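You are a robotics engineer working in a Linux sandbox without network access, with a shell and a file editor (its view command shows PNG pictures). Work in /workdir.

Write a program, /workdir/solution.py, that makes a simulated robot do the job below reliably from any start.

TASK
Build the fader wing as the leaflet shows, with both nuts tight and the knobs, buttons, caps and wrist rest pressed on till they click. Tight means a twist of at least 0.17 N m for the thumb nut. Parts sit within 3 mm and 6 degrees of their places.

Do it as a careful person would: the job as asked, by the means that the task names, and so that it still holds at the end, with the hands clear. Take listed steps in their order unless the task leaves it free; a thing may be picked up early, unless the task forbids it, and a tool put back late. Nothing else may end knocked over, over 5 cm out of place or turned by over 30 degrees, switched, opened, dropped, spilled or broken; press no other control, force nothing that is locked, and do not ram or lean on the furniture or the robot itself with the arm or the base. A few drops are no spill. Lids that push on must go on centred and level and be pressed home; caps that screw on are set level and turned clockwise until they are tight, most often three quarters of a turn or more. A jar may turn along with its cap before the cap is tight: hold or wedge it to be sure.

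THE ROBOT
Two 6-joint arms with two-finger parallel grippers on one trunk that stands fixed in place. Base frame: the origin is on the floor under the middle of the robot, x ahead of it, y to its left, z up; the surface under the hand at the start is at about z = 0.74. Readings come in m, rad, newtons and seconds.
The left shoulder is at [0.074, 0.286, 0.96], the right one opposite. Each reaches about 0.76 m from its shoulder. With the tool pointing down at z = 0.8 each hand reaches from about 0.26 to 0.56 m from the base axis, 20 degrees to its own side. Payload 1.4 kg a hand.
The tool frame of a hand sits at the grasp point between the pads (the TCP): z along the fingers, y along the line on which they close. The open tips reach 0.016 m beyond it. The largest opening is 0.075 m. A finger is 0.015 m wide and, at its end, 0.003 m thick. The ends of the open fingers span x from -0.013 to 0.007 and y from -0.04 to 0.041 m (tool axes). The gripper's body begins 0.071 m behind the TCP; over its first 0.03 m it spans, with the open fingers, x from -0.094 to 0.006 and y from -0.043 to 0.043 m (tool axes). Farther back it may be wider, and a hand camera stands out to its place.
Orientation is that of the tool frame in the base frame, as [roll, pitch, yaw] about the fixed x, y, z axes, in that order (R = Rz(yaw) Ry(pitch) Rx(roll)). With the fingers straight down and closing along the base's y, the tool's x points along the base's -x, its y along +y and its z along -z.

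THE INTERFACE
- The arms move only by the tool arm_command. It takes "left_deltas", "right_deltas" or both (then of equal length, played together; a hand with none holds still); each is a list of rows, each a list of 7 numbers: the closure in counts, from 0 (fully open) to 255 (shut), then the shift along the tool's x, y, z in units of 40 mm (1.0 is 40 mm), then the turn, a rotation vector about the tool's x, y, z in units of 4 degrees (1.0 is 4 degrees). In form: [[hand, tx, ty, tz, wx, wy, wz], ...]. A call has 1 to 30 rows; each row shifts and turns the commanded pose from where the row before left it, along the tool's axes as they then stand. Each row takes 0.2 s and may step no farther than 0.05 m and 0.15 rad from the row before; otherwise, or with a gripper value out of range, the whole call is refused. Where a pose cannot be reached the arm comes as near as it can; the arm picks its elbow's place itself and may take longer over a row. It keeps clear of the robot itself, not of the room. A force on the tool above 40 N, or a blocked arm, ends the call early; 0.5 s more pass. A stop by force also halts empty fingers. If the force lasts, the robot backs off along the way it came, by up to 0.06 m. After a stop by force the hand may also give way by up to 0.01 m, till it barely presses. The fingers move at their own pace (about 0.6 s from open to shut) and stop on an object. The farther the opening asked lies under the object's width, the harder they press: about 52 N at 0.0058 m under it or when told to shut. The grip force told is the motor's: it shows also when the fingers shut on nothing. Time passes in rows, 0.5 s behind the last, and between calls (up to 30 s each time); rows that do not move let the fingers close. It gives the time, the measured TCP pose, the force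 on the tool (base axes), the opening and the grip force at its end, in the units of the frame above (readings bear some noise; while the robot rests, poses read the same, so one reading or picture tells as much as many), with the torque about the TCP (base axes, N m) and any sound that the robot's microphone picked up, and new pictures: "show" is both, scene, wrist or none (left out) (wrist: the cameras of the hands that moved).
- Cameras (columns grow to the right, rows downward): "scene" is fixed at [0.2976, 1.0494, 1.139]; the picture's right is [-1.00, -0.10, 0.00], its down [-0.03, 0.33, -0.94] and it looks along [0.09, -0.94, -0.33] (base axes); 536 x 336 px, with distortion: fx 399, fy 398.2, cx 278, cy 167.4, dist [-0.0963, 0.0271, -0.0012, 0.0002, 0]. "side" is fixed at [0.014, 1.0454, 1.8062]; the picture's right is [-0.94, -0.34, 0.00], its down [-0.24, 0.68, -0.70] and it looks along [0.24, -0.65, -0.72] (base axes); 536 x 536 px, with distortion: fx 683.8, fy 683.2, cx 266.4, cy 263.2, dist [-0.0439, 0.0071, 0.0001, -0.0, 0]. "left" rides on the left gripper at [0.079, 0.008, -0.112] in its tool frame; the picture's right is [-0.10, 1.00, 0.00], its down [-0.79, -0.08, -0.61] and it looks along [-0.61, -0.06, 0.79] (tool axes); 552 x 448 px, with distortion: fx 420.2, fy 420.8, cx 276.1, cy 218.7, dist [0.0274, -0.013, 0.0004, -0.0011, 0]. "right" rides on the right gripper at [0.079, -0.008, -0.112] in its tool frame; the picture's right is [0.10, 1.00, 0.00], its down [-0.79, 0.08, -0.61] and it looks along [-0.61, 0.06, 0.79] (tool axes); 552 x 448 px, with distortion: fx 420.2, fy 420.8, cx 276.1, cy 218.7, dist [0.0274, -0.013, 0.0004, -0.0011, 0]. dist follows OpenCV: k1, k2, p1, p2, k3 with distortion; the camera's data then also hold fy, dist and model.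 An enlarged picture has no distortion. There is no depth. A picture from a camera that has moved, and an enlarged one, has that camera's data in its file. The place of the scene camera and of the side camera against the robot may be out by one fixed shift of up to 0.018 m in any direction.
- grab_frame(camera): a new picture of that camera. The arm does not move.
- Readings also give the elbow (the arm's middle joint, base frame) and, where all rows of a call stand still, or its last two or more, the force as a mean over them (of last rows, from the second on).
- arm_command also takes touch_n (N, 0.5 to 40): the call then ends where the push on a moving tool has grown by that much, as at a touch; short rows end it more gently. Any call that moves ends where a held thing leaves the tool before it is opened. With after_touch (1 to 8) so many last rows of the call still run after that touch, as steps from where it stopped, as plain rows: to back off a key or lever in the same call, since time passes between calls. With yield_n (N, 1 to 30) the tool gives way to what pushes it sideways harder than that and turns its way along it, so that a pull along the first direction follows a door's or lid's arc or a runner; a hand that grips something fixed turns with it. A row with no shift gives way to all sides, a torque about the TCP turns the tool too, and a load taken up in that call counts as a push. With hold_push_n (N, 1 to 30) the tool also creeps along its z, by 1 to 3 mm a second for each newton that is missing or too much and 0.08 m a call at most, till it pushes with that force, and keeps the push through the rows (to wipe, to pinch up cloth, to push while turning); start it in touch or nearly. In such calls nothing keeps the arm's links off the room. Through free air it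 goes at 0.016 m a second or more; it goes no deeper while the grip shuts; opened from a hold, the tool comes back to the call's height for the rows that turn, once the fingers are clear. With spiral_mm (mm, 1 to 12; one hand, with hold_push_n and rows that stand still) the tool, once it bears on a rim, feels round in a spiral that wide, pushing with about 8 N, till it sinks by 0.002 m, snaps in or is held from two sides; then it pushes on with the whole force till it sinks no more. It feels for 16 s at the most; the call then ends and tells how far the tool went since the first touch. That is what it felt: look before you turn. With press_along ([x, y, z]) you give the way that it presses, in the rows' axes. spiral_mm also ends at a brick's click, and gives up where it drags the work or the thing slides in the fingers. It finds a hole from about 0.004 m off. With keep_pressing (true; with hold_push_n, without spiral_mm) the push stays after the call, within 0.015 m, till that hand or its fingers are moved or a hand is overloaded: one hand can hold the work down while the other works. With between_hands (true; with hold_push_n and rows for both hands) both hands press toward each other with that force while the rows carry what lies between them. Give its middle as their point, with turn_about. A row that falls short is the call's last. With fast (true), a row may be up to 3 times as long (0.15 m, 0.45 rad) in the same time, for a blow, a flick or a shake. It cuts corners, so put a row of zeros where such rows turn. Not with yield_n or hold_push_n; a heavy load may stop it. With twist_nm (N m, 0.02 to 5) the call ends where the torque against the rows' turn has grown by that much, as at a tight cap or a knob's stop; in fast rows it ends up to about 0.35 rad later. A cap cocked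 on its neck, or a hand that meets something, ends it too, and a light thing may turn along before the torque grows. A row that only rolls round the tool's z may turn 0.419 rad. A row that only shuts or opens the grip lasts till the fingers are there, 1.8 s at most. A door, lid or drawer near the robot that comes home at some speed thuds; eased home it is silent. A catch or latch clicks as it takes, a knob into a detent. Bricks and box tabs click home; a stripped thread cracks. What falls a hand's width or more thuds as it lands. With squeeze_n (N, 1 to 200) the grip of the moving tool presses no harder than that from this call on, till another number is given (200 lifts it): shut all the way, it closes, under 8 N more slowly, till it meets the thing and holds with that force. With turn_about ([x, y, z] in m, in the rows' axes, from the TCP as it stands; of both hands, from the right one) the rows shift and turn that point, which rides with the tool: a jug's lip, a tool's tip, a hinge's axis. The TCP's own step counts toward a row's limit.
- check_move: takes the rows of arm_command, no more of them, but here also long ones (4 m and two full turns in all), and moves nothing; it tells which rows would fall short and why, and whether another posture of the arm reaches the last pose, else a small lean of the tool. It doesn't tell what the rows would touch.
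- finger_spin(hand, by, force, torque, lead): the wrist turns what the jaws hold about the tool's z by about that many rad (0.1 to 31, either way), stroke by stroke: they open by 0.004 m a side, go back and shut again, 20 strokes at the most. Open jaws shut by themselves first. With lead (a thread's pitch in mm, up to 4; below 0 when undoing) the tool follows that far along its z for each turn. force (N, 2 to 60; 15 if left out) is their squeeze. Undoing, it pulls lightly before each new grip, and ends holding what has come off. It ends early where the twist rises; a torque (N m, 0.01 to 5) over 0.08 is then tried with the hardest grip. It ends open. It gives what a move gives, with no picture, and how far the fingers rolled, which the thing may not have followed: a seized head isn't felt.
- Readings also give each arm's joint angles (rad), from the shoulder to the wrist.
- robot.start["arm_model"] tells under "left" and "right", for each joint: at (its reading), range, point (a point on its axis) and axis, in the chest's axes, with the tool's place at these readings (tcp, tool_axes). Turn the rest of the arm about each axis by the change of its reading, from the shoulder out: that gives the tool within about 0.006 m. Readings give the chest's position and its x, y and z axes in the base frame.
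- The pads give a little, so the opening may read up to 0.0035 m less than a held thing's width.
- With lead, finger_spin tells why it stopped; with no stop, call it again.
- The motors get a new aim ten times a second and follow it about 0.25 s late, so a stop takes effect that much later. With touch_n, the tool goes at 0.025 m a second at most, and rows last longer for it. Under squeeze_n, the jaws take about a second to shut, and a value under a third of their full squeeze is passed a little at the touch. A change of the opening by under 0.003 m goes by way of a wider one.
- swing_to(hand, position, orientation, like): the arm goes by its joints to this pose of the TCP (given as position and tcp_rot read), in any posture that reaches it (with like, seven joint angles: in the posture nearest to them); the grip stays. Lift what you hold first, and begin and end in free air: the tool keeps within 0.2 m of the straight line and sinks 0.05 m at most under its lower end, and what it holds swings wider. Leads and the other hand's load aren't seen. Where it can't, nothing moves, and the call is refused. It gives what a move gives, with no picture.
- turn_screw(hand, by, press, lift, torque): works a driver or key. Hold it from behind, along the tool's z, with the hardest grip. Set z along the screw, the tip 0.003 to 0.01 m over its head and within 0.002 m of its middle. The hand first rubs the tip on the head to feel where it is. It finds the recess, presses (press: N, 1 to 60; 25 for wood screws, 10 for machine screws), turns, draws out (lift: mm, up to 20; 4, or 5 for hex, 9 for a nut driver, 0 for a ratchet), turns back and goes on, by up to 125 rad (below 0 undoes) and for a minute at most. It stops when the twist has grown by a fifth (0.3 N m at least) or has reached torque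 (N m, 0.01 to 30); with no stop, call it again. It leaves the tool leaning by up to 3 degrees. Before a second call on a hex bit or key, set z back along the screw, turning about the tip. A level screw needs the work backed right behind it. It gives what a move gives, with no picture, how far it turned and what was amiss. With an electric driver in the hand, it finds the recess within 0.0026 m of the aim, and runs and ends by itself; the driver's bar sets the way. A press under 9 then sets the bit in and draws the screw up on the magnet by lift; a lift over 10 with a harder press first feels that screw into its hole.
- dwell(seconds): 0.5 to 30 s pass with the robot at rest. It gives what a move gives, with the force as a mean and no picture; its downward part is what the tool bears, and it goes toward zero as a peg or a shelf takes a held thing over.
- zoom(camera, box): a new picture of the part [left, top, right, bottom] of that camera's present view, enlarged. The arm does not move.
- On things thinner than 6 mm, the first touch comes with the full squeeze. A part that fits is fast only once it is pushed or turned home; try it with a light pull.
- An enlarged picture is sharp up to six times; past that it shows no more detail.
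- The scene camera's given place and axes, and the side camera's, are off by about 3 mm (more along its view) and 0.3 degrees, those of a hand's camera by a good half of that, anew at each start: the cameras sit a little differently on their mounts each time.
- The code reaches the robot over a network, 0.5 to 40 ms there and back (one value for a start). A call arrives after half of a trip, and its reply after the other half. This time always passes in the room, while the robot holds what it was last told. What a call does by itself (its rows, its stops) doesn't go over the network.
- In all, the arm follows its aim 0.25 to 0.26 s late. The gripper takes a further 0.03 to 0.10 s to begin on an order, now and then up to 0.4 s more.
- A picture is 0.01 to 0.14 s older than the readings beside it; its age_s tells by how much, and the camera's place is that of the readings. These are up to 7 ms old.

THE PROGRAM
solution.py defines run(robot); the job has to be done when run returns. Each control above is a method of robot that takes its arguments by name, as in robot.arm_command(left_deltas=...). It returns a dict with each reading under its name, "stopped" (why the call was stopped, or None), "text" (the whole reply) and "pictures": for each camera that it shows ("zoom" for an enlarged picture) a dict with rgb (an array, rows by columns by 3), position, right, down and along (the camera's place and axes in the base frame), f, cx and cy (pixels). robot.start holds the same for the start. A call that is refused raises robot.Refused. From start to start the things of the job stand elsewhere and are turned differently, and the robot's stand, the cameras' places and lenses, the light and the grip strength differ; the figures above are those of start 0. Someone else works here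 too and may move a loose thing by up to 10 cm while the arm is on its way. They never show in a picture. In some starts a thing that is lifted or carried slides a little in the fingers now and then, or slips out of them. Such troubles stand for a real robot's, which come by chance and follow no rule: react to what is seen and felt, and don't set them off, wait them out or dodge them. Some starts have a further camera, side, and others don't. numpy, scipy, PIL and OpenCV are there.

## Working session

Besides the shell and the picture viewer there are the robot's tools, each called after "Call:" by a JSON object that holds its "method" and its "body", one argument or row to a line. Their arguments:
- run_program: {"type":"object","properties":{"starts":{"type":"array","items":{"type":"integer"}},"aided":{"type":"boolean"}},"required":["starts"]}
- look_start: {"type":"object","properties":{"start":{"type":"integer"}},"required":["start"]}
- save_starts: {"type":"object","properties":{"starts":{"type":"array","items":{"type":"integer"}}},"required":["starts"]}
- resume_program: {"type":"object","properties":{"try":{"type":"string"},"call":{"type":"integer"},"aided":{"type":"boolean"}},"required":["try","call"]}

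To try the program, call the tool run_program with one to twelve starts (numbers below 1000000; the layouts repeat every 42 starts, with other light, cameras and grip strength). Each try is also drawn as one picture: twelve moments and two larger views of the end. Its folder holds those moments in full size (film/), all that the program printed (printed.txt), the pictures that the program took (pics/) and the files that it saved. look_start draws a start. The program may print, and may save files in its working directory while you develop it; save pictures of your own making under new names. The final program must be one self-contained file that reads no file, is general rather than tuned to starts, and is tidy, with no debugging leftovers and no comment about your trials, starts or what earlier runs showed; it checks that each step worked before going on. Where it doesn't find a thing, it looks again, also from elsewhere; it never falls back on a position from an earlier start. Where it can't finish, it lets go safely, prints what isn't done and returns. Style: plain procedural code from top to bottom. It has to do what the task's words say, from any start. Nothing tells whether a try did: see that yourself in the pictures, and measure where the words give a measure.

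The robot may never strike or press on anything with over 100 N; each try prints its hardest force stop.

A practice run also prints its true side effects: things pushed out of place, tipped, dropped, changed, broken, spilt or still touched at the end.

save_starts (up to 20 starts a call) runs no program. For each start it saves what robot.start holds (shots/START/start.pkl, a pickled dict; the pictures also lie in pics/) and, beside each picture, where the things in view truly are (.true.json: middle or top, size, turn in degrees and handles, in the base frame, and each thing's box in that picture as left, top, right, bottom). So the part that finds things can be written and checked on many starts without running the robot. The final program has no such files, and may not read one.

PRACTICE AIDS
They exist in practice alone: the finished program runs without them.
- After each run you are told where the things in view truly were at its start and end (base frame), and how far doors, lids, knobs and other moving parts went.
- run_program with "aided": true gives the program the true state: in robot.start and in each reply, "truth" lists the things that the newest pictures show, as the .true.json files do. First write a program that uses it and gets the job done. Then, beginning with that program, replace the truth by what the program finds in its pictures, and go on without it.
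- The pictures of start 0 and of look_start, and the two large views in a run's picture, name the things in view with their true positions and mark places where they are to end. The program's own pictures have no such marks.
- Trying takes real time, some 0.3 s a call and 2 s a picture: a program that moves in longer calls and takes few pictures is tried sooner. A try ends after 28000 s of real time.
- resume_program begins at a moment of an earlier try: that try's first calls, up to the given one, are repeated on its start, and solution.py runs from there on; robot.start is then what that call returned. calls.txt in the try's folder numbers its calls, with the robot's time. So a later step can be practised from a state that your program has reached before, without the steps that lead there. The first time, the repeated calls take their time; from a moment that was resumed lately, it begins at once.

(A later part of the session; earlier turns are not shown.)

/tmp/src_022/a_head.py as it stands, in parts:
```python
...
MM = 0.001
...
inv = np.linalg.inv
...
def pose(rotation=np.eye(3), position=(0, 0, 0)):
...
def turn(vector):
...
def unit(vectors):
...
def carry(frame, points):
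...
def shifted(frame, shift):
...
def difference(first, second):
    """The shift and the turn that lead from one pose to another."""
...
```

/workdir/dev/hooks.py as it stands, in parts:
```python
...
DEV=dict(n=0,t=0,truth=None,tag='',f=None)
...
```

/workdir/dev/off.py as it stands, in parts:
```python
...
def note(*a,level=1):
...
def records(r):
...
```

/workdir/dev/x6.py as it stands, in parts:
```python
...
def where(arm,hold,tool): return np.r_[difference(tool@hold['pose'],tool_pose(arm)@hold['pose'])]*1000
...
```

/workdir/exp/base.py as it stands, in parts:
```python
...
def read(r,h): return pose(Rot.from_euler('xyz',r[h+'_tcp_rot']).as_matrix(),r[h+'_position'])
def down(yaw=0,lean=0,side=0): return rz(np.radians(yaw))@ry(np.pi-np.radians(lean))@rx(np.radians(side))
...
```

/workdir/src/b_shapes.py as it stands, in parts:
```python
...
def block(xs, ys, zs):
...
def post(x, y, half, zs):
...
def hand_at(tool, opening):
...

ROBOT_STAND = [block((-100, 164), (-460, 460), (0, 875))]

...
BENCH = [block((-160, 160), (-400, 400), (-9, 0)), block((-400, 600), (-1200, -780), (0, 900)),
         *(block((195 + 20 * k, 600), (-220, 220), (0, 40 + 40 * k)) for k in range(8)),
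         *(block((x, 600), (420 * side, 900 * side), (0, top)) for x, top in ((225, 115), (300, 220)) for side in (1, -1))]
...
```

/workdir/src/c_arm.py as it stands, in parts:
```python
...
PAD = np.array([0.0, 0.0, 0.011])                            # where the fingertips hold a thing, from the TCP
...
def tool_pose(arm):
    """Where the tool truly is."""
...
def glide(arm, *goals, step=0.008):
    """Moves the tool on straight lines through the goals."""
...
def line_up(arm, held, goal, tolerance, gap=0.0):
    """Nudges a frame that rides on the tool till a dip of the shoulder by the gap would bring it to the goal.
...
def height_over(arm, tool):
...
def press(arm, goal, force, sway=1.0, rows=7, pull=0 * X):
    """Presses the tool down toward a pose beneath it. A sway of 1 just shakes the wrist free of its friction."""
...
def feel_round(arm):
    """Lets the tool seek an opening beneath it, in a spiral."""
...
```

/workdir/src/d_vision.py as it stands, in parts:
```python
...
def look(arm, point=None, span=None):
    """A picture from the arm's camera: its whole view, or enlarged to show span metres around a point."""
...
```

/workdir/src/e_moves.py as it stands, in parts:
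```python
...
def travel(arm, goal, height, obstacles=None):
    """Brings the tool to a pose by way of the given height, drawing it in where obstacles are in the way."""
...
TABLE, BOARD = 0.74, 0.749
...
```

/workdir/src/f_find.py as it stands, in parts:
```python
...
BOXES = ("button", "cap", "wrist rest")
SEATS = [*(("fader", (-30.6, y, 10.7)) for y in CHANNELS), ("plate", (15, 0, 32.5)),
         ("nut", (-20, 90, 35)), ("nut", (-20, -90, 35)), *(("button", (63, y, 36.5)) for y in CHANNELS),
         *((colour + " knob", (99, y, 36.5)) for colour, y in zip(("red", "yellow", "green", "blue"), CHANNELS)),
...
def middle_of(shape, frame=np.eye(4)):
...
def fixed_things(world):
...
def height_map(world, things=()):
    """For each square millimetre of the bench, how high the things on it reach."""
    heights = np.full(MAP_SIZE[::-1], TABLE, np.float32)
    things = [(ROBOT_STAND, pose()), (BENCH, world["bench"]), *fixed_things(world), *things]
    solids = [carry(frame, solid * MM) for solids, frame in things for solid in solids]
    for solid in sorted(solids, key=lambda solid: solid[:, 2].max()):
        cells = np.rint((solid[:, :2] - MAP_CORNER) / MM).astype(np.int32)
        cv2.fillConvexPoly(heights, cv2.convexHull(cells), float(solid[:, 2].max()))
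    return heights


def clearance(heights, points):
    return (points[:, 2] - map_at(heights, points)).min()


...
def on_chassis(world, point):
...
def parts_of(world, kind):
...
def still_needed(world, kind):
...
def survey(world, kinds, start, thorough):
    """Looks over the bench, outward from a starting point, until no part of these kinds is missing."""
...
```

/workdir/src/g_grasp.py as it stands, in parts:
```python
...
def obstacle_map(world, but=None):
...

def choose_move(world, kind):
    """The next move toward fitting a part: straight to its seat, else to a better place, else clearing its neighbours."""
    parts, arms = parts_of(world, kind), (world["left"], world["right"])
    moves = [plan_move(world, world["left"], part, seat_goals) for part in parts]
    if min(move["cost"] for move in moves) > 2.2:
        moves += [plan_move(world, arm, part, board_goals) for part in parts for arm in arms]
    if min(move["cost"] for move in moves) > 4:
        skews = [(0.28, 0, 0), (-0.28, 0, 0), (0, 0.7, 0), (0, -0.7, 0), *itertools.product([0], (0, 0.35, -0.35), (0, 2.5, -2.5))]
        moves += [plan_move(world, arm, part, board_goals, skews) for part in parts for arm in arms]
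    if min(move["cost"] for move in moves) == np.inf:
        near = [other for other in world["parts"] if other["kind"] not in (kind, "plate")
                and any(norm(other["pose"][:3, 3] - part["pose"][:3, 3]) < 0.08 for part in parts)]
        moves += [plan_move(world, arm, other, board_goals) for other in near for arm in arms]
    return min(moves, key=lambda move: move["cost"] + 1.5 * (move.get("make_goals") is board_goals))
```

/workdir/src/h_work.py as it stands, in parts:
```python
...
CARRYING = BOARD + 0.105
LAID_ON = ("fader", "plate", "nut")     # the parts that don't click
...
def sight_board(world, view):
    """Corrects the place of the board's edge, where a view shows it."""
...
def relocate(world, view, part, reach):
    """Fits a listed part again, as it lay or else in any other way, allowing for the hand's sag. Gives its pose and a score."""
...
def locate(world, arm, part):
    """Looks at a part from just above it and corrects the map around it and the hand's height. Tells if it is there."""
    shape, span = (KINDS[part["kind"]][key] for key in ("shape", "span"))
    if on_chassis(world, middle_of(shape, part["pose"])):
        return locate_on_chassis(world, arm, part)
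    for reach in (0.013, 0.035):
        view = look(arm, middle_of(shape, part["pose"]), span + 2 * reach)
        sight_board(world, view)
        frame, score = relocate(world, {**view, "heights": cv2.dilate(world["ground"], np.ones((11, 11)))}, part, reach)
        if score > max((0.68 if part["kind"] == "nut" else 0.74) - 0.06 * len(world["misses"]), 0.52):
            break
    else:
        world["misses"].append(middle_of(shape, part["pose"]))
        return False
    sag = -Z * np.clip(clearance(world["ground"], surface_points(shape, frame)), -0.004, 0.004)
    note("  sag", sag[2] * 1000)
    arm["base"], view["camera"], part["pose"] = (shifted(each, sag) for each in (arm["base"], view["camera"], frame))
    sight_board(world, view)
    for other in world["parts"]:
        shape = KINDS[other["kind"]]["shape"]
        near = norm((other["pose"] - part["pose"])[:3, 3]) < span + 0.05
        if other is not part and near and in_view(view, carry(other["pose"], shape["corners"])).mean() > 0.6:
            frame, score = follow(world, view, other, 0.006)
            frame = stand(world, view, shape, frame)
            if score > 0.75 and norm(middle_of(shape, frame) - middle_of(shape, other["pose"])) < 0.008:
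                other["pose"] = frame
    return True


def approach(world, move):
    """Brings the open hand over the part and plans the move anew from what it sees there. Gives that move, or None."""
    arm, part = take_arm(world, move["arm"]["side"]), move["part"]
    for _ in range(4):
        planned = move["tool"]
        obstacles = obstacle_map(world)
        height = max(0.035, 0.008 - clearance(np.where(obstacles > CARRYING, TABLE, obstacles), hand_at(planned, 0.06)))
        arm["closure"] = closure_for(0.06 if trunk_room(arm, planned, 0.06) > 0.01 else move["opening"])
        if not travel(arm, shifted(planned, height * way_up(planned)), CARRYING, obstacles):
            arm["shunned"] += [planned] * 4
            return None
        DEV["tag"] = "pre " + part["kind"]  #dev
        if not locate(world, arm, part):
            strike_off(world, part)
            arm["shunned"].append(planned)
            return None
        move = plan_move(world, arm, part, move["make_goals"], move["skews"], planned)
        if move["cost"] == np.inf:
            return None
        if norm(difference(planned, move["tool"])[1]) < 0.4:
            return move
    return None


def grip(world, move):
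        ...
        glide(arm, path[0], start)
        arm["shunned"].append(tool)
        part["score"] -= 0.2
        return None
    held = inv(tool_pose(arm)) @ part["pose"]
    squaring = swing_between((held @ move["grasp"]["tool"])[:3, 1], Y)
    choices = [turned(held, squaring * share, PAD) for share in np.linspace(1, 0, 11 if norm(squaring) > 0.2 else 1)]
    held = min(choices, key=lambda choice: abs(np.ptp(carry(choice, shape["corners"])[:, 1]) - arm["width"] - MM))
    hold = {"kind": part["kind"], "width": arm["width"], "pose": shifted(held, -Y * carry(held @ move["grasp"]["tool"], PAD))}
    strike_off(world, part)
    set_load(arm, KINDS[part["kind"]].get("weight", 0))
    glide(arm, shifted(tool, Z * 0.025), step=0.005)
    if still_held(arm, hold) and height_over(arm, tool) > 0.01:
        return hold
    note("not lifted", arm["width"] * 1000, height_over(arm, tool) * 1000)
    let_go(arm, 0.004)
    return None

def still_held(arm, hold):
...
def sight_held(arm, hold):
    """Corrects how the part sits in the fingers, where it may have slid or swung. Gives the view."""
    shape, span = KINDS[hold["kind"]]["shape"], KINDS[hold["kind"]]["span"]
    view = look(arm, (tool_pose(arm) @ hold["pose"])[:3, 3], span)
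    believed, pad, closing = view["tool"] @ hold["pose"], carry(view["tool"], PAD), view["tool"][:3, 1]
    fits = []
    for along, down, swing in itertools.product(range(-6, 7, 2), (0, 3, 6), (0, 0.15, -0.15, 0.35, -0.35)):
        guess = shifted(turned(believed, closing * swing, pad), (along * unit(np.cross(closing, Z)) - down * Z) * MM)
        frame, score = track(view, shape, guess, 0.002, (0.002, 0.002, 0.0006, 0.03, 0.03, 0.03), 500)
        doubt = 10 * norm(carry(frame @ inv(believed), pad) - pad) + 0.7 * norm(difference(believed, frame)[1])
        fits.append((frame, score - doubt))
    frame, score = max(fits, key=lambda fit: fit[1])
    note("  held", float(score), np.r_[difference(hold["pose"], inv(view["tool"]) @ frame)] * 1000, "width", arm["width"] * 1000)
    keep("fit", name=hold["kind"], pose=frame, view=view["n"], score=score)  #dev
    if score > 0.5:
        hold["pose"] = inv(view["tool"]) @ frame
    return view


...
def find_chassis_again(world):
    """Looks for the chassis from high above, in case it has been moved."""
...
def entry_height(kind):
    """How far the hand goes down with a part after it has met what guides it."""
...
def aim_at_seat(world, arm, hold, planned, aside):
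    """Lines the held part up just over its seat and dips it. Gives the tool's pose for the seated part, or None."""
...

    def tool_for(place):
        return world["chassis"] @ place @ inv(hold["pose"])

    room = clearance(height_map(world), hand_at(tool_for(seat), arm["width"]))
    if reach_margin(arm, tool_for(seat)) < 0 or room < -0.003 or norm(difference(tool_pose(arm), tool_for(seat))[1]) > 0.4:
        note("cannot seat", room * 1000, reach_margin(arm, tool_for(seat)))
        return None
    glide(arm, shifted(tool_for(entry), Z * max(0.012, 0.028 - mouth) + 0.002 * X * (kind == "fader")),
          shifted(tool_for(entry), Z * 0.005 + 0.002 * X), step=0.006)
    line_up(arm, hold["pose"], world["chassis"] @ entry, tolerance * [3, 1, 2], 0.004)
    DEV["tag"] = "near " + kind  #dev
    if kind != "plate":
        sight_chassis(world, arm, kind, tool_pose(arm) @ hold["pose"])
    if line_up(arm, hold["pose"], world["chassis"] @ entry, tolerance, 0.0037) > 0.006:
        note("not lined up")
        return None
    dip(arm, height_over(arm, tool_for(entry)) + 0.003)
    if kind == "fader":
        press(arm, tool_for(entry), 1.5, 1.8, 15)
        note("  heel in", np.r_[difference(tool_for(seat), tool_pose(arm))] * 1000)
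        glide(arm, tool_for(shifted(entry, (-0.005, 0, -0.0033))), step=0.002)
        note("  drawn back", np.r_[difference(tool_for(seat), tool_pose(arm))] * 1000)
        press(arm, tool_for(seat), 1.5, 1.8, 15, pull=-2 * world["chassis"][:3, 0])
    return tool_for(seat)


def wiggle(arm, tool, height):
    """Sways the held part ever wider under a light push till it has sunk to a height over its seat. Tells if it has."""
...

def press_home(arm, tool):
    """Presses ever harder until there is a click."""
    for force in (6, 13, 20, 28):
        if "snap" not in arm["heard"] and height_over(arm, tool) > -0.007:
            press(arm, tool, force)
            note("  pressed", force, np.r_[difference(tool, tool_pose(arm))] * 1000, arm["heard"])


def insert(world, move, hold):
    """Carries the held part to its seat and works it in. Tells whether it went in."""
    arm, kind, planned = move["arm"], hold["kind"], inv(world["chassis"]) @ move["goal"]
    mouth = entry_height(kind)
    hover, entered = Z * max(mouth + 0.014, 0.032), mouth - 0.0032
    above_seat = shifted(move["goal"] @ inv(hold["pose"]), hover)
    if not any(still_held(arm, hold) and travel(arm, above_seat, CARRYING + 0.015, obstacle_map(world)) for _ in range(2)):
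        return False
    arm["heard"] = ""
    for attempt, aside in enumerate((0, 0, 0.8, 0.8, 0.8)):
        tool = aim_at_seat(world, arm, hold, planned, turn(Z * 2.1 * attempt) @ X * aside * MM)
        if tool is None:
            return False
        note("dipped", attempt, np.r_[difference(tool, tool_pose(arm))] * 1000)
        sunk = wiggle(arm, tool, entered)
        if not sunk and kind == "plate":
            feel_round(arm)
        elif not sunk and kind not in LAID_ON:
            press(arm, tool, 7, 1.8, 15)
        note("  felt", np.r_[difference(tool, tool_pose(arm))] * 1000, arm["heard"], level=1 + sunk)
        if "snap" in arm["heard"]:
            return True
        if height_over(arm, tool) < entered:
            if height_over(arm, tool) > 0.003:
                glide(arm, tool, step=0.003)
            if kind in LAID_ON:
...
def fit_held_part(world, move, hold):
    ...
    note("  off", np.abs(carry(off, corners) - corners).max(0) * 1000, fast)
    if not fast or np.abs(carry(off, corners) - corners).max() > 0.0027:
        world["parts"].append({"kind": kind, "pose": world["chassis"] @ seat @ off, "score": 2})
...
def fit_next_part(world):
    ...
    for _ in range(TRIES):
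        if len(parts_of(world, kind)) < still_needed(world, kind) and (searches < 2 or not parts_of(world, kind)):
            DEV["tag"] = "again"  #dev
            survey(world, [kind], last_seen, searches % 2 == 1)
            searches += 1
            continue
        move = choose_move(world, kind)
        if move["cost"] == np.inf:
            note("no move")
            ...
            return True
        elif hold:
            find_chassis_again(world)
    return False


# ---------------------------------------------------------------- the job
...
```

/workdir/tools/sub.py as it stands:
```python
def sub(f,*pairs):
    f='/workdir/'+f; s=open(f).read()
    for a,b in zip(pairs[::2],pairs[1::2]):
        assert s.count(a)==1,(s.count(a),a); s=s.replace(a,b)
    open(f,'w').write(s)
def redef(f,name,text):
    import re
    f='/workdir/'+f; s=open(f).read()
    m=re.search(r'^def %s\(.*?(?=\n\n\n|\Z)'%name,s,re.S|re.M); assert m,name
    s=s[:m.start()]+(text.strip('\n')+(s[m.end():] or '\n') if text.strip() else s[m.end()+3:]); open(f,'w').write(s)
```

```bash
cd /workdir && cp -r src /tmp/src_025 && cat > /tmp/p1.py <<'EOF'
exec(open('tools/sub.py').read())
H='src/h_work.py'
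sub(H, '''    glide(arm, shifted(tool_for(entry), Z * max(0.012, 0.028 - mouth) + 0.002 * X * (kind == "fader")),
          shifted(tool_for(entry), Z * 0.005 + 0.002 * X), step=0.006)
''', '''    if kind == "fader":
        clear_of_wall = shifted(entry, (0.006, 0, 0.025))
        glide(arm, tool_for(clear_of_wall))
        line_up(arm, hold["pose"], world["chassis"] @ clear_of_wall, (2 * MM, 5 * MM, 0.03))
        glide(arm, tool_for(shifted(entry, (0.0035, 0, 0.005))), step=0.006)
    else:
        glide(arm, shifted(tool_for(entry), Z * max(0.012, 0.028 - mouth)), shifted(tool_for(entry), (0.002, 0, 0.005)), step=0.006)
''')
sub(H, '''(-0.005, 0, -0.0033))), step=0.002)''', '''(-0.005, 0, -0.0043))), step=0.002)''')
sub(H, '''press(arm, tool_for(seat), 1.5, 1.8, 15, pull=''', '''press(arm, tool_for(seat), 3, 1.8, 15, pull=''')
redef(H, 'press_home', '''def press_home(arm, tool, forces):
    """Presses ever harder until there is a click."""
    for force in forces:
        if "snap" not in arm["heard"] and height_over(arm, tool) > -0.007:
            press(arm, tool, force)
            note("  pressed", force, np.r_[difference(tool, tool_pose(arm))] * 1000, arm["heard"])


def work_in(arm, kind, tool):
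    """Works a part that was dipped at its seat all the way down. Tells whether it got there."""
    entered = max(entry_height(kind) - 0.0032, 0.0028)
    sunk = wiggle(arm, tool, entered if kind == "fader" else min(entered, height_over(arm, tool) - MM))
    if not sunk and kind == "plate":
        feel_round(arm)
    elif not sunk and kind == "fader":
        press(arm, tool, 2, 2.5, 15, pull=600 * difference(tool_pose(arm), tool)[0] * [1, 1, 0])
    elif not sunk and kind != "nut":
        press(arm, tool, 7, 1.8, 15)
    note("  felt", np.r_[difference(tool, tool_pose(arm))] * 1000, arm["heard"], level=1 + sunk)
    if "snap" in arm["heard"] or height_over(arm, tool) > entered:
        return "snap" in arm["heard"]
    if height_over(arm, tool) > 0.003:
        glide(arm, tool, step=0.003)
    if kind in LAID_ON:
        wiggle(arm, tool, 0.0012)
        return True
    press_home(arm, tool, (6, 13, 20, 28) if kind == "wrist rest" else (6, 13, 18))
    return "snap" in arm["heard"] or kind == "wrist rest"
''')
redef(H, 'insert', '''def insert(world, move, hold):
    """Carries the held part to its seat and works it in. Tells whether it went in, or at least holds against a light pull."""
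    arm, kind, planned = move["arm"], hold["kind"], inv(world["chassis"]) @ move["goal"]
    hover = Z * max(entry_height(kind) + 0.014, 0.032)
    above_seat = shifted(move["goal"] @ inv(hold["pose"]), hover)
    if not any(still_held(arm, hold) and travel(arm, above_seat, CARRYING + 0.015, obstacle_map(world)) for _ in range(2)):
        return False
    arm["heard"] = ""
    for attempt, aside in enumerate((0, 0, 0.8, 0.8, 0.8)):
        tool = aim_at_seat(world, arm, hold, planned, turn(Z * 2.1 * attempt) @ X * aside * MM)
        if tool is None:
            return False
        note("dipped", attempt, np.r_[difference(tool, tool_pose(arm))] * 1000)
        if work_in(arm, kind, tool):
            return True
        glide(arm, shifted(tool, Z * (entry_height(kind) + 0.005)))
        if height_over(arm, tool) < 0.002:
            note("holds fast")
            return True
        glide(arm, shifted(tool, hover))
    return False
''')
sub(H, '''        press_home(arm, tool)
        met =''', '''        press_home(arm, tool, (6, 13, 20, 28))
        met =''')
sub(H, '''    if score > 0.5:
        hold["pose"] = inv(view["tool"]) @ frame
''', '''    hold["seen_at"] = pad
    if score > 0.5:
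        hold["pose"] = inv(view["tool"]) @ frame
''')
sub(H, '''    hold = {"kind": part["kind"], "width": arm["width"], "pose": shifted(held, -Y * carry(held @ move["grasp"]["tool"], PAD))}
''', '''    hold = {"kind": part["kind"], "width": arm["width"], "seen_at": part["pose"][:3, 3],
            "pose": shifted(held, -Y * carry(held @ move["grasp"]["tool"], PAD))}
''')
sub(H, '''.max() > 0.0027:''', '''.max() > (0.0045 if kind == "plate" else 0.0027):''')
sub(H, '''        if len(parts_of(world, kind)) < still_needed(world, kind) and (searches < 2 or not parts_of(world, kind)):
            DEV["tag"] = "again"  #dev
            survey(world, [kind], last_seen, searches % 2 == 1)
            searches += 1
            continue
        move = choose_move(world, kind)
''', '''        parts = parts_of(world, kind)
        if len(parts) < still_needed(world, kind) and (searches < 2 or not parts):
            DEV["tag"] = "again"  #dev
            survey(world, [kind], last_seen, searches % 2 != on_chassis(world, last_seen))
            searches += 1
            continue
        strays = [part for part in parts if on_chassis(world, part["pose"][:3, 3])]
        move = choose_move(world, strays or parts)
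        if strays and move["cost"] == np.inf:
            move = choose_move(world, parts)
''')
sub(H, '''        elif hold:
            find_chassis_again(world)
''', '''        elif hold:
            find_chassis_again(world)
        if hold and len(parts_of(world, kind)) < len(parts):
            last_seen, searches = hold["seen_at"], 0
''')
sub(H, '''    for reach in (0.013, 0.035):
        view = look(arm, middle_of(shape, part["pose"]), span + 2 * reach)
        sight_board(world, view)
        frame, score = relocate(world, {**view, "heights": cv2.dilate(world["ground"], np.ones((11, 11)))}, part, reach)
''', '''    for reach in (0.013, 0.035):
        view = look(arm, middle_of(shape, part["pose"]), span + 2 * reach)
        sight_board(world, view)
        frame, score = relocate(world, {**view, "heights": cv2.dilate(without_stand(world["ground"]), np.ones((11, 11)))}, part, reach)
''')
sub(H, '''clearance(np.where(obstacles > CARRYING, TABLE, obstacles), hand_at(planned, 0.06))''', '''clearance(without_stand(obstacles), hand_at(planned, 0.06))''')
G='src/g_grasp.py'
sub(G, '''def choose_move(world, kind):
    """The next move toward fitting a part: straight to its seat, else to a better place, else clearing its neighbours."""
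    parts, arms = parts_of(world, kind), (world["left"], world["right"])
''', '''def choose_move(world, parts):
    """The next move toward fitting one of the parts: to its seat, else to a better place, else clearing its neighbours."""
    kind, arms = parts[0]["kind"], (world["left"], world["right"])
''')
F='src/f_find.py'
sub(F, '''    things = [(ROBOT_STAND, pose()), (BENCH, world["bench"]), *fixed_things(world), *things]
''', '''    front_of_stand = pose(position=X * min(0.182, world["bench"][0, 3] - 0.228))
    things = [(ROBOT_STAND, front_of_stand), (BENCH, world["bench"]), *fixed_things(world), *things]
''')
sub(F, '''def clearance(heights, points):''', '''def without_stand(heights):
    return np.where(heights > BOARD + 0.105, TABLE, heights)


def clearance(heights, points):''')
sub('src/b_shapes.py', '''block((-100, 164), (-460, 460), (0, 875))''', '''block((-260, 0), (-460, 460), (0, 875))''')
EOF
python3 /tmp/p1.py; grep -n "ROBOT_STAND\|BENCH" -r src dev tools | cut -c1-220; grep -n "choose_move" -r dev tools | cut -c1-160; cat dev/main.py; cat src/e_moves.py | head -80
```

```text
src/b_shapes.py:124:ROBOT_STAND = [block((-260, 0), (-460, 460), (0, 875))]
src/b_shapes.py:127:BENCH = [block((-160, 160), (-400, 400), (-9, 0)), block((-400, 600), (-1200, -780), (0, 900)),
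src/b_shapes.py:130:BOARD_EDGE = make_shape(BENCH[:1])
src/f_find.py:51:    things = [(ROBOT_STAND, front_of_stand), (BENCH, world["bench"]), *fixed_things(world), *things]
dev/t_chain.py:16:            m=choose_move(w,kind)
dev/t_plan.py:30:            m=choose_move(world,kind)
dev/x6.py:5:        move=choose_move(world,kind)
LIMIT=70; TRIES=14
def snapshot(world):
    keep('state',world={k:({a:b for a,b in v.items() if a not in('robot','reply','lens')} if k in('left','right') else v) for k,v in world.items() if k not in('ground','assembly')})
def run(robot):
    robot=Recorder(robot); DEV['tag']='cal'; t0=_tm.time(); cv2.setNumThreads(1)
    world={"left": new_arm(robot, "left"), "right": new_arm(robot, "right"), "parts": [], "fitted": [], "misses": [], "assembly": CHASSIS}; set_up(world)
    note('PARTS',len(world['parts']),[k for k in KINDS if sought(world,k)],'cpu',_tm.process_time())
    for kind,place in SEATS:
        snapshot(world); note('==== SEAT',len(world['fitted']),kind,'t',world['left']['reply']['time_s'],'cpu',_tm.process_time(),'wall',_tm.time()-t0,'MB',__import__('resource').getrusage(0).ru_maxrss//1000)
        if _os.path.exists('/workdir/STOP') or _tm.time()-t0>LIMIT*60: note('STOPPED'); break
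        try: ok=fit_next_part(world)
        except Exception:
            import traceback; note('CRASH',traceback.format_exc()); ok=False
        if not ok:
            note('FAILED',kind); print('failed',kind)
            if kind=='plate': return
            world['fitted'].append((kind,pose(position=np.array(place)*MM)))
    for s in('left','right'): park(world[s])
# ---------------------------------------------------------------- moving about

def travel(arm, goal, height, obstacles=None):
    """Brings the tool to a pose by way of the given height, drawing it in where obstacles are in the way."""
    arm["base"] = arm["fitted_base"]
    start = tool_pose(arm)
    above = [shifted(tool, Z * max(height - tool[2, 3], 0)) for tool in (start, goal)]
    first, last = (joints_for(arm, tool) for tool in above)
    routes = []
    for detour in ([0, 0, 0], [0.04, 0, 0.03], [-0.05, 0, 0.03], [0, 0, 0.08], [-0.1, 0, 0.08]):
        count = int(norm((last - first) * [1, 1, 1, 0.8, 0.8, 0.6]) / 0.07 + norm(detour) / 0.012) + 1
        poses = []
        for share in np.arange(1, count + 1) / count:
            tool = true_pose(arm, first + (last - first) * share)
            tool[2, 3] = above[0][2, 3] + (above[1][2, 3] - above[0][2, 3]) * share
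            poses.append(shifted(tool, np.multiply(detour, min(4 * share, 4 - 4 * share, 1))))
        room = 1 if obstacles is None else min(clearance(obstacles, hand_at(tool, arm["width"])) for tool in poses)
        routes.append((min(room, 0.015), poses))
        if room > 0.015:
            break
    poses = straight(start, above[0], 0.02) + max(routes, key=lambda route: route[0])[1] + straight(above[1], goal, 0.015)
    arm["parked"] = False
    arrived = drive(arm, [joints_for(arm, tool) for tool in poses])
    renew_aim(arm, arm["aim"])
    return arrived


def park(arm):
    outward = 0.9 if arm["side"] == "left" else -0.25
    goal = pose(pointing_down(outward, 0.2), arm["foot"] + turn(Z * outward) @ [0.27, 0, 0])
    arm["parked"] = arm["parked"] or any(travel(arm, goal, 0.92) for _ in range(3))


def take_arm(world, side):
    """Gives one arm, with the other out of its way."""
    park(world["right" if side == "left" else "left"])
    return world[side]


def viewpoint(arm, point, axes, distance):
    """The tool pose from which the camera sees a point clear of the fingers."""
    return pose(axes, point - axes @ carry(arm["mount"], unit(np.array([0, -0.19, 1])) * distance))


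def leaning(arm, point, yaw, outward, sideways=0.0):
    """Tool axes for work at a point, told in degrees from the way in which the arm reaches for it."""
    return (turn(Z * heading(point - arm["foot"])) @ turn(-Y * outward * DEGREE) @ turn(X * sideways * DEGREE)
            @ pointing_down(yaw * DEGREE))


# ---------------------------------------------------------------- learning an arm's errors

TABLE, BOARD = 0.74, 0.749
SIGHTING_POSTURES = ((0, 15, 0, 0.38), (55, 25, 15, 0.33), (100, 5, -12, 0.24), (35, -8, -20, 0.23),
                     (0, 35, 0, 0.27), (-35, 0, 20, 0.25), (-100, 25, 12, 0.28), (-70, 10, -15, 0.36),
                     (0, 0, 0, 0.21), (80, 40, -45, 0.36), (-80, 40, 45, 0.36))


def flat_on_board(frame):
    return pose(turn(Z * heading(frame[:3, 0])), [*frame[:2, 3], BOARD])


def find_chassis(arm):
    """Searches the table for the chassis. Gives its rough pose, or None."""
    for yaws in (np.arange(-15, 16, 5), np.arange(-180, 180, 5)):
        for y in (0.2, 0.4, 0.0):
            middle = np.array([0.42, y, BOARD])
            travel(arm, overlook(arm, middle, [0.4]), 0.92)
            view = look(arm)
            found, score = search_view(view, CHASSIS, yaws)
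            note("chassis", float(score), found[:3, 3] * 1000, turn_vector(found[:3, :3]) * 1000)
            if score > 0.7:
                arm["sightings"].append((view["joints"], inv(view["camera"]) @ found))
                return fit_arm(arm, flat_on_board(found), 0.05)
    return None


def search_view(view, shape, yaws):
    """Searches a whole view for a large thing that lies flat on the board, at one of these yaws in degrees."""
    middle = on_level(view, view["centre"] - [0, 60], BOARD)
```

```bash
cd /workdir && cat > /tmp/p2.py <<'EOF'
exec(open('tools/sub.py').read())
H='src/h_work.py'
sub(H, '''    entered = max(entry_height(kind) - 0.0032, 0.0028)
    sunk = wiggle(arm, tool, entered if kind == "fader" else min(entered, height_over(arm, tool) - MM))
''', '''    entered, must_click = entry_height(kind) - (0.0027 if kind == "fader" else 0.0032), kind not in (*LAID_ON, "wrist rest")
    sunk = wiggle(arm, tool, min(entered, height_over(arm, tool) - MM) if must_click else entered)
''', '''    press_home(arm, tool, (6, 13, 20, 28) if kind == "wrist rest" else (6, 13, 18))
    return "snap" in arm["heard"] or kind == "wrist rest"
''', '''    press_home(arm, tool, (6, 13, 18) if must_click else (6, 13, 20, 28))
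    return "snap" in arm["heard"] or not must_click
''')
EOF
python3 /tmp/p2.py; sed -i 's/choose_move(w,kind)/choose_move(w,parts_of(w,kind))/' dev/t_chain.py; tools/build.sh dev/main.py; timeout 500 python3 dev/t_mock.py 0 2>&1 | tail -15 | cut -c1-200; python3 tools/snaps.py 025 button 170 | head -50
```

```text
1948 solution.py
  wiggled [-3.   2.8  2.  15.1 13.4 -0.2] 
  pressed 6 [ -9.6   8.7 -18.2  45.2  41.1  -1. ] 
  chassis 0.900 [0. 0. 0. 0. 0. 0.]
  held 0.900 [-0.  0.  0. -0. -0.  0.] width 14.000
  stem 0.900 [0. 0. 0.]
  chassis 0.900 [0. 0. 0. 0. 0. 0.]
dipped 4 [-0.7  0.3  8.8  5.2 17.7 -0.8]
  wiggled [-3.   2.8  2.  15.  13.4 -0.2] 
  pressed 6 [ -9.6   8.7 -18.1  45.1  41.   -1. ] 
  held 0.900 [-0.  0.  0. -0.  0. -0.] width 14.000
aside 0.008 [410.  220.  749.1] tilt 0
  held 0.900 [-0.  0.  0. -0.  0. -0.] width 14.000
chassis again 0.900 [-0.  0.  0.  0.  0.  0.]
MOVE red knob left seat_goals 0.145 [410.  220.  749.1] z [ 0.  0. -1.]
locate red knob 0.900 [0. 0. 0. 0. 0. 0.]
0 |4.7 2.4 6:0.3 13:-1.3* |3.4 0.0 6:-0.9 13:-2.6* |4.1 -0.1 6:-0.6 13:-1.9* |3.5 0.3 6:-0.4 13:-2.0*
1 |4.0 0.9 6:-1.6 13:-3.8* |4.6 4.3 3.1 6:-1.5 13:-3.2* |3.0 -0.1 6:-1.0 13:-3.4* |5.1 0.2 6:-1.1 13:-3.3*
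3 |4.6 1.5 6:-1.6 13:-3.7* |4.2 2.7 6:-2.3* |4.9 3.8 2.6 6:-0.9 13:-3.2* |4.7 5.0 5.0 5.0 f4.1 |4.6 4.9 4.8 4.9 f3.9 |3.9 3.1 6:-1.3 13:-3.8*
7 |5.2 5.2 5.1 5.3 f4.8 |5.2 5.2 5.2 5.2 f4.8 |5.1 4.4 0.4 6:-0.3 13:-1.5* |5.5 5.5 5.5 5.5 f5.1 |3.8 0.1 6:-0.3 13:-1.8* |5.3 1.7 6:0.6 13:-1.0* |5.4 4.5 0.9 6:0.2 13:-1.4
9 |3.3 3.1 6:2.1 13:0.7 20:-1.1 28:-6.3 |3.6 3.8 3.8 3.7 f2.4 6:2.7 13:1.2 20:-0.8 28:-4.0 ^ 6:4.0 13:2.2 20:0.1 28:-5.2 |8.1 8.1 7.9 7.9 f6.3 |8.7 8.3 8.4 8.2 f6.8 |8.4 8.
13 |3.6 -0.0 6:-1.7 13:-3.5* |4.0 -1.0 6:-2.1 13:-4.3* |3.6 -0.6 6:-1.8 13:-3.9* |3.2 -0.5 6:-2.3*
15 |4.2 4.2 2.2 6:-1.7 13:-4.3* |2.5 -0.2 6:-2.5 13:-5.1* |4.1 0.8 6:-1.7 13:-4.0* |4.1 4.3 4.3 1.4 6:-1.8 13:-4.3*
44 |5.1 4.2 2.3 6:-0.1 13:-1.7* |4.8 3.2 6:-0.2 13:-1.4* |4.6 0.8 6:0.4 13:-1.0*
50 |3.0 -0.5 6:-1.4 13:-3.2* |3.7 0.1 6:-0.9 13:-2.7* |4.2 -0.3 6:-2.0* |4.1 -0.3 6:-1.2 13:-3.1*
58 
59 |4.7 4.8 3.2 6:-1.3 13:-3.7* |3.7 -0.2 6:-3.9 13:-6.9* |3.9 0.9 6:-1.6 13:-4.1* |2.7 2.2 6:1.0 13:-5.1*
60 |4.0 0.3 6:-1.5 13:-3.3* |5.2 2.0 6:0.3 13:-0.9* |4.9 3.7 2.0 6:-0.3 13:-2.3* |5.1 2.8 6:-0.5 13:-2.6*
```

```bash
cd /workdir; cat tools/bias.py; python3 tools/bias.py 025 | cut -c1-220 | head -40; cat dev/t_mock.py | head -50
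```

```text
exec(open('/workdir/dev/off.py').read())
import re
for d in sorted(glob.glob('/workdir/runs/%s_start*'%sys.argv[1])):
    V={e['view']['n']:e['view'] for e in records(d) if e['kind']=='view'}
    k='';out=[];last=None;stem=''
    for l in open(d+'/log.txt'):
        if '==== SEAT' in l: k=l.split()[4]
        if 'fingers' in l and not out: out.append(l.split('] ',1)[1].split('[')[0][8:]+'['+' '.join(l.split('[')[2].split()[:3])+']')
        if k in('fader','plate','wrist',''): continue
        if ']   stem' in l: n=int(l.split(']')[0][1:]); R=V[n]['tool'][:3,:3]; stem=float(l.split()[2])
        m=re.search(r'\] +(wiggled|pressed 6) \[([^\]]*)\]',l)
        if m: last=np.array([float(x) for x in m[2].split()])
        if ' off ' in l and 'True' in l:
            t=(last[:3]*[1,1,0])@R; out.append('%s%s%.1f,%.1f'%(k[0],'|' if abs(R[0,0])>.7 else '-',t[0],t[1]))
    print(d[-2:],' '.join(out))
t0 0.690 [-0.2 -0.8 0.2] n|0.0,-0.6 n|-1.0,-0.7 b|-0.3,1.1 b--0.7,-0.8 b|-0.3,0.4 b--0.4,-1.1 r--1.5,-0.0 y--0.8,-1.3 g|0.6,0.3 b-0.4,-1.1 c|-0.2,-1.3 c|-0.9,0.2 c--1.4,-0.6 c|-0.3,-0.9
t1 0.683 [-1.1 -0.1 0.1] n|-0.9,0.4 n|-1.2,-1.6 b--2.6,-1.7 b|-2.0,0.2 b--1.3,0.9 b--1.0,0.7 r|0.2,0.8 y|0.2,1.5 g|0.1,-1.2 b|0.8,-0.2 c|-0.5,-2.1 c|-0.5,-1.8 c|-0.2,-0.5 c|-0.8,-1.8
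13 0.667 [-0.1 0.1 -1.2] n|-0.9,1.2 n|-1.2,-0.8 b--0.9,0.1 b--1.3,0.0 b--1.2,0.1 b--0.2,0.3 r-0.0,0.4 y|-1.1,-0.2 g--1.2,0.4 b|-1.0,0.5 c|-1.1,0.7 c|-0.7,0.8 c|-0.8,-0.5
15 0.676 [0.4 -0.5 -1.2] n|-1.1,0.1 n|-1.3,1.2 b|-2.1,1.4 b--1.5,0.5 b|-1.3,0.7 b|-0.7,-1.9 r|-0.7,0.4 y|-0.1,-1.2 g|0.2,1.8 b|-1.1,-0.1 c|-0.7,1.5 c|-0.9,0.8 c|-0.8,0.1 c|-1.3,1.1
t3 0.686 [-1. -0. -1.2] n|-0.7,-0.3 n|-1.5,0.2 b--2.2,-0.8 b|-1.7,0.3 b|-1.1,0.4 b--1.6,-1.1 r--2.1,-0.9 y|-0.3,1.6 g--2.1,-0.3 b|0.6,0.1 c|-0.8,-1.0 c|-0.1,0.2 c--1.4,-0.6 c|-0.1,0.4
44 0.676 [0.9 -0.8 0.] n|-0.8,-0.9 n|0.0,-0.4 b|-1.0,0.3 b|-0.8,1.2 b-1.9,-0.2 r-0.4,-0.5 y--1.4,-1.1 g-1.6,-0.7 b-1.6,-0.8 c|-1.8,0.6 c|-0.1,0.2 c|0.3,-1.1 c|-0.2,1.2
50 0.708 [-1. 0.1 -1.1] n|0.2,0.5 n|-1.0,0.5 b--0.1,-0.5 b|-0.9,0.5 b|-0.8,-1.3 b--1.3,-1.2 r|-1.5,1.5 y--0.8,0.9 g--1.3,-1.3 b--0.5,-1.3 c|-0.4,-0.4 c|1.3,-0.1 c|-1.3,1.2 c|0.0,0.7
58 0.674 [0.2 0.6 -1.1] n|-0.3,1.0 n--2.1,0.6
59 0.680 [-1.8 -0.5 0.6] n|0.3,0.5 n|-1.6,-0.9 b|-1.6,-1.2 b--1.0,-0.6 b|-1.1,0.4 b|-1.0,-0.4 y|-0.6,-1.6 g--1.4,-0.8 b|-0.2,-0.3 c-0.2,-1.1 c|-0.8,-1.5 c|-1.1,-2.0 c|-1.6,-0.0
60 0.679 [-0.1 -0.5 -0.3] n|-0.1,0.2 n|-1.3,0.5 b--1.9,-0.8 b|0.3,1.7 b|-1.5,0.6 b|-2.0,1.3 r-1.2,-0.2 y|0.8,1.1 g--1.3,-0.5 b--0.5,0.1 c|-0.9,0.8 c|-1.5,-0.7 c|-0.6,-0.9 c|-0.9,-1.8
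t7 0.680 [-0.8 -0.9 -1.7] n|-1.2,0.2 n|-0.4,0.6 b--2.5,-0.2 b--1.2,0.4 b--2.1,0.6 b--3.2,0.2 r-0.2,-2.0 y|0.1,2.3 g|0.3,0.4 b|1.2,0.6 c|-1.0,-0.8 c|-1.0,0.8 c|-0.9,-0.5 c|-0.4,0.0
t9 0.690 [-0.3 0.9 -1.1] n|-0.7,0.4 n|-1.6,0.4 b--0.3,1.4 b|-0.9,-0.8
import sys; K=int(sys.argv[1]); sys.argv=sys.argv[:1]
exec(open('/workdir/dev/t_plan.py').read())
src=open('/workdir/tools/dry.py').read().split('os.makedirs')[0]; exec(src)
class M(R):
    def arm_command(s,**k):
        r=R.arm_command(s,**k); r['stopped']=None; r['text']=''
        for h in('left','right'):
            if h+'_deltas' in k: r[h+'_gripper_width']=max(.075*(1-k[h+'_deltas'][-1][0]/255),.014)
        return r
    def finger_spin(s,**k): return {**s.r,'stopped':'x','text':'spin'}
world=load(K); rb=M(K); world['assembly']=CHASSIS
for s in('left','right'): world[s]['robot']=rb
FRICTION=FRICTION*0+1e-5
_set_load=set_load
def set_load(arm,n): _set_load(arm,0); arm['friction']=FRICTION; arm['droop']*=0
_track,_slide,_refit=track,slide,refit
def track(view,shape,guess,*a,**k): _track(view,shape,guess,*a,**k); return guess,.9
def slide(view,shape,guesses,reach): _slide(view,shape,guesses[:3],reach); return [guesses[len(guesses)//2]]
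def refit(world,view,kind,guess,reach): _refit(world,view,kind,guess,reach); return guess,.9
_nudge=nudge
def nudge(arm,change): send(arm,[arm['aim']+change])
def survey(*a): pass
VERB=1; DEV['tries']=6
for kind,place in SEATS:
    print('====',kind)
    if not parts_of(world,kind) or not fit_next_part(world):
        print('FAILED'); world['fitted'].append((kind,pose(position=np.array(place)*MM)))
print(rb.calls,rb.rows,rb.pics)
```

```bash
cd /workdir; grep -n "must_click\|clear_of_wall\|without_stand" src/*.py | cut -c1-150; sed -n 112,138p src/b_shapes.py; cat > tools/stem.py <<'EOF'
exec(open('/workdir/dev/off.py').read())
import re,collections
A=collections.defaultdict(list); Hd=collections.defaultdict(list)
for d in sorted(glob.glob('/workdir/runs/%s_start*'%sys.argv[1])):
    V={e['view']['n']:e['view'] for e in records(d) if e['kind']=='view'}
    k=''
    for l in open(d+'/log.txt'):
        if '==== SEAT' in l: k=l.split(' t ')[0].split()[-1]
        m=re.search(r'^\[(\d+)\] +stem ([\d.]+) \[([^\]]*)\]',l)
        if m and float(m[2])>.6:
            R=V[int(m[1])]['tool'][:3,:3]; o=np.array([float(x) for x in m[3].split()])
            x=unit(R[:,0]*[1,1,0]); A[k].append([o@x,o@np.cross(Z,x),o[0],o[1],float(m[2])])
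for k,v in A.items(): print(k,len(v),np.round(np.median(v,0),2),np.round(np.std(v,0),2))
EOF
python3 tools/stem.py 025
```

```text
src/f_find.py:59:def without_stand(heights):
src/h_work.py:67:        frame, score = relocate(world, {**view, "heights": cv2.dilate(without_stand(world["ground"]), np.ones((11, 11)))}, part, reac
src/h_work.py:94:        height = max(0.035, 0.008 - clearance(without_stand(obstacles), hand_at(planned, 0.06)))
src/h_work.py:305:        clear_of_wall = shifted(entry, (0.006, 0, 0.025))
src/h_work.py:306:        glide(arm, tool_for(clear_of_wall))
src/h_work.py:307:        line_up(arm, hold["pose"], world["chassis"] @ clear_of_wall, (2 * MM, 5 * MM, 0.03))
src/h_work.py:349:    entered, must_click = entry_height(kind) - (0.0027 if kind == "fader" else 0.0032), kind not in (*LAID_ON, "wrist rest")
src/h_work.py:350:    sunk = wiggle(arm, tool, min(entered, height_over(arm, tool) - MM) if must_click else entered)
src/h_work.py:365:    press_home(arm, tool, (6, 13, 18) if must_click else (6, 13, 20, 28))
src/h_work.py:366:    return "snap" in arm["heard"] or not must_click
                   [patch((-42.1, 30.5), (-1.33, 1.33), 21.6)])
CAP = make_shape([rounded(block((-12, 12), (-6.5, 6.5), (0, 14.1)), 1.5)], [patch((-1.05, 1.05), (-6.1, 6.1), 14.25)])
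BUTTON = make_shape([rounded(post(0, 0, 8, (0, 13.1)), 1.7)], [patch((-2.8, 2.8), (-2.8, 2.8), -0.1)[::-1]])
KNOB = make_shape([lathe([(8.55, 0), (8.55, 2), (6.5, 5)]), lathe([(7.85, 1), (7.85, 16.8), (6.95, 19)])],
                  [lathe([(3.35, -0.1)], sides=16)[::-1]])
NUT = make_shape([lathe([(7.6, 0), (7.6, 8)]), lathe([(6, 4.8), (11.05, 7.3), (11.05, 16), (10.35, 17.1)])],
                 [lathe([(3.4, 17.2)], sides=16), lathe([(4.5, -0.1)], sides=16)[::-1]])
PLATE = make_shape([block((-109.4, 109.2), (-106.2, 106.2), (0, 2.4)), rounded(block((3.7, 20.4), (-76, 76), (0, 19.1)), 1.5)],
                   plate_marks())
REST = make_shape([rounded(block((-13, 13), (-100, 100), (0, 21)), 2)],
                  [lathe([(3.4, -0.1)], 0, y, 12)[::-1] for y in (60, -60)])

ROBOT_STAND = [block((-260, 0), (-460, 460), (0, 875))]

# The bench around the chassis: the board, the leaflet's stand, the bins and the wall.
BENCH = [block((-160, 160), (-400, 400), (-9, 0)), block((-400, 600), (-1200, -780), (0, 900)),
         *(block((195 + 20 * k, 600), (-220, 220), (0, 40 + 40 * k)) for k in range(8)),
         *(block((x, 600), (420 * side, 900 * side), (0, top)) for x, top in ((225, 115), (300, 220)) for side in (1, -1))]
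BOARD_EDGE = make_shape(BENCH[:1])

# What the small parts go onto, from their seats.
STEMS = {"nut": make_shape([lathe([(2.9, 0), (2.9, 15.7), (1.5, 17)])]),
         "button": make_shape([post(0, 0, 2.4, (-0.1, 6.5))]),
         "knob": make_shape([lathe([(2.9, -1), (2.9, 10.3), (1.5, 11.8)])]),
         "cap": make_shape([block((-3.5, 3.5), (-1, 1), (1, 11))])}


button 48 [ 0.3 -0.1 -0.1  0.1  0.8] [0.2 0.1 0.3 0.2 0.1]
knob 5 [-0.1 -0.2  0.1  0.2  0.6] [0.1 0.1 0.2 0.1 0.1]
cap 20 [ 0.1 -0.1 -0.1 -0.1  0.7] [0.1 0.3 0.1 0.3 0.1]
nut 2 [ 0.1 -0.4 -0.1  0.4  0.7] [0.  0.  0.1 0.  0. ]
```

```bash
cd /workdir && grep -h -B1 " off " runs/025_*/log.txt | grep inspect | head -0; for k in plate nut; do echo $k; for d in runs/025_start*; do awk -v k=$k '/==== SEAT/{on=($5==k)} on&&/ inspect /{print}' $d/log.txt | sed 's/.*inspect //' | tr -d '[]' | awk '{printf "%s ",$4}'; echo -n "| "; done; echo; done
cat > /tmp/p3.py <<'EOF'
exec(open('tools/sub.py').read())
sub('src/f_find.py','("plate", (15, 0, 32.5))','("plate", (15, 0, 32.9))','(-20, 90, 35)','(-20, 90, 35.3)','(-20, -90, 35)','(-20, -90, 35.3)')
sub('src/b_shapes.py','post(0, 0, 2.4, (-0.1, 6.5))','post(0, 0, 2.4, (-0.6, 5.7))')
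sub('dev/t_mock.py',"r['text']=''","r['text']=''; r['heard']='snap' if DEV.get('pressing') else ''","def survey(*a): pass","""def survey(*a): pass
_ph=press_home
def press_home(*a): DEV['pressing']=1; _ph(*a); DEV['pressing']=0
TRIES=3""")
EOF
python3 /tmp/p3.py; tools/build.sh dev/main.py; timeout 200 python3 dev/t_mock.py 0 2>&1 | grep -i "====\|FAILED\|error\|Trace" | tr '\n' ' '
```

```text
plate
1.1 | 0.9 | 1.2 2.1 2.1 1.9 1.8 | 1.5 1.7 | 1. | 0.7 1.5 2.1 1.9 2. 2.3 1.3 | 0.5 | 1.7 1.3 | 1.4 | 1. | 0.5 | 1.8 0.8 1. | 
nut
-0.1 -0.3 | 0.3 -0.3 | 0.4 0.4 | 0.4 0.3 | 1.1 -0.4 | -0.2 -0.4 | -0.1 0.4 | 0.3 -0.6 | 0.5 -1. | -0.4 -0.1 | 0.3 0.1 | 0.4 -0.3 | 
1948 solution.py
==== fader ==== fader ==== fader ==== fader ==== plate ==== nut FAILED ==== nut FAILED ==== button ==== button FAILED ==== button ==== button ==== red knob ==== yellow knob FAILED ==== green knob ==== blue knob ==== cap ==== cap ==== cap FAILED ==== cap ==== wrist rest 
```

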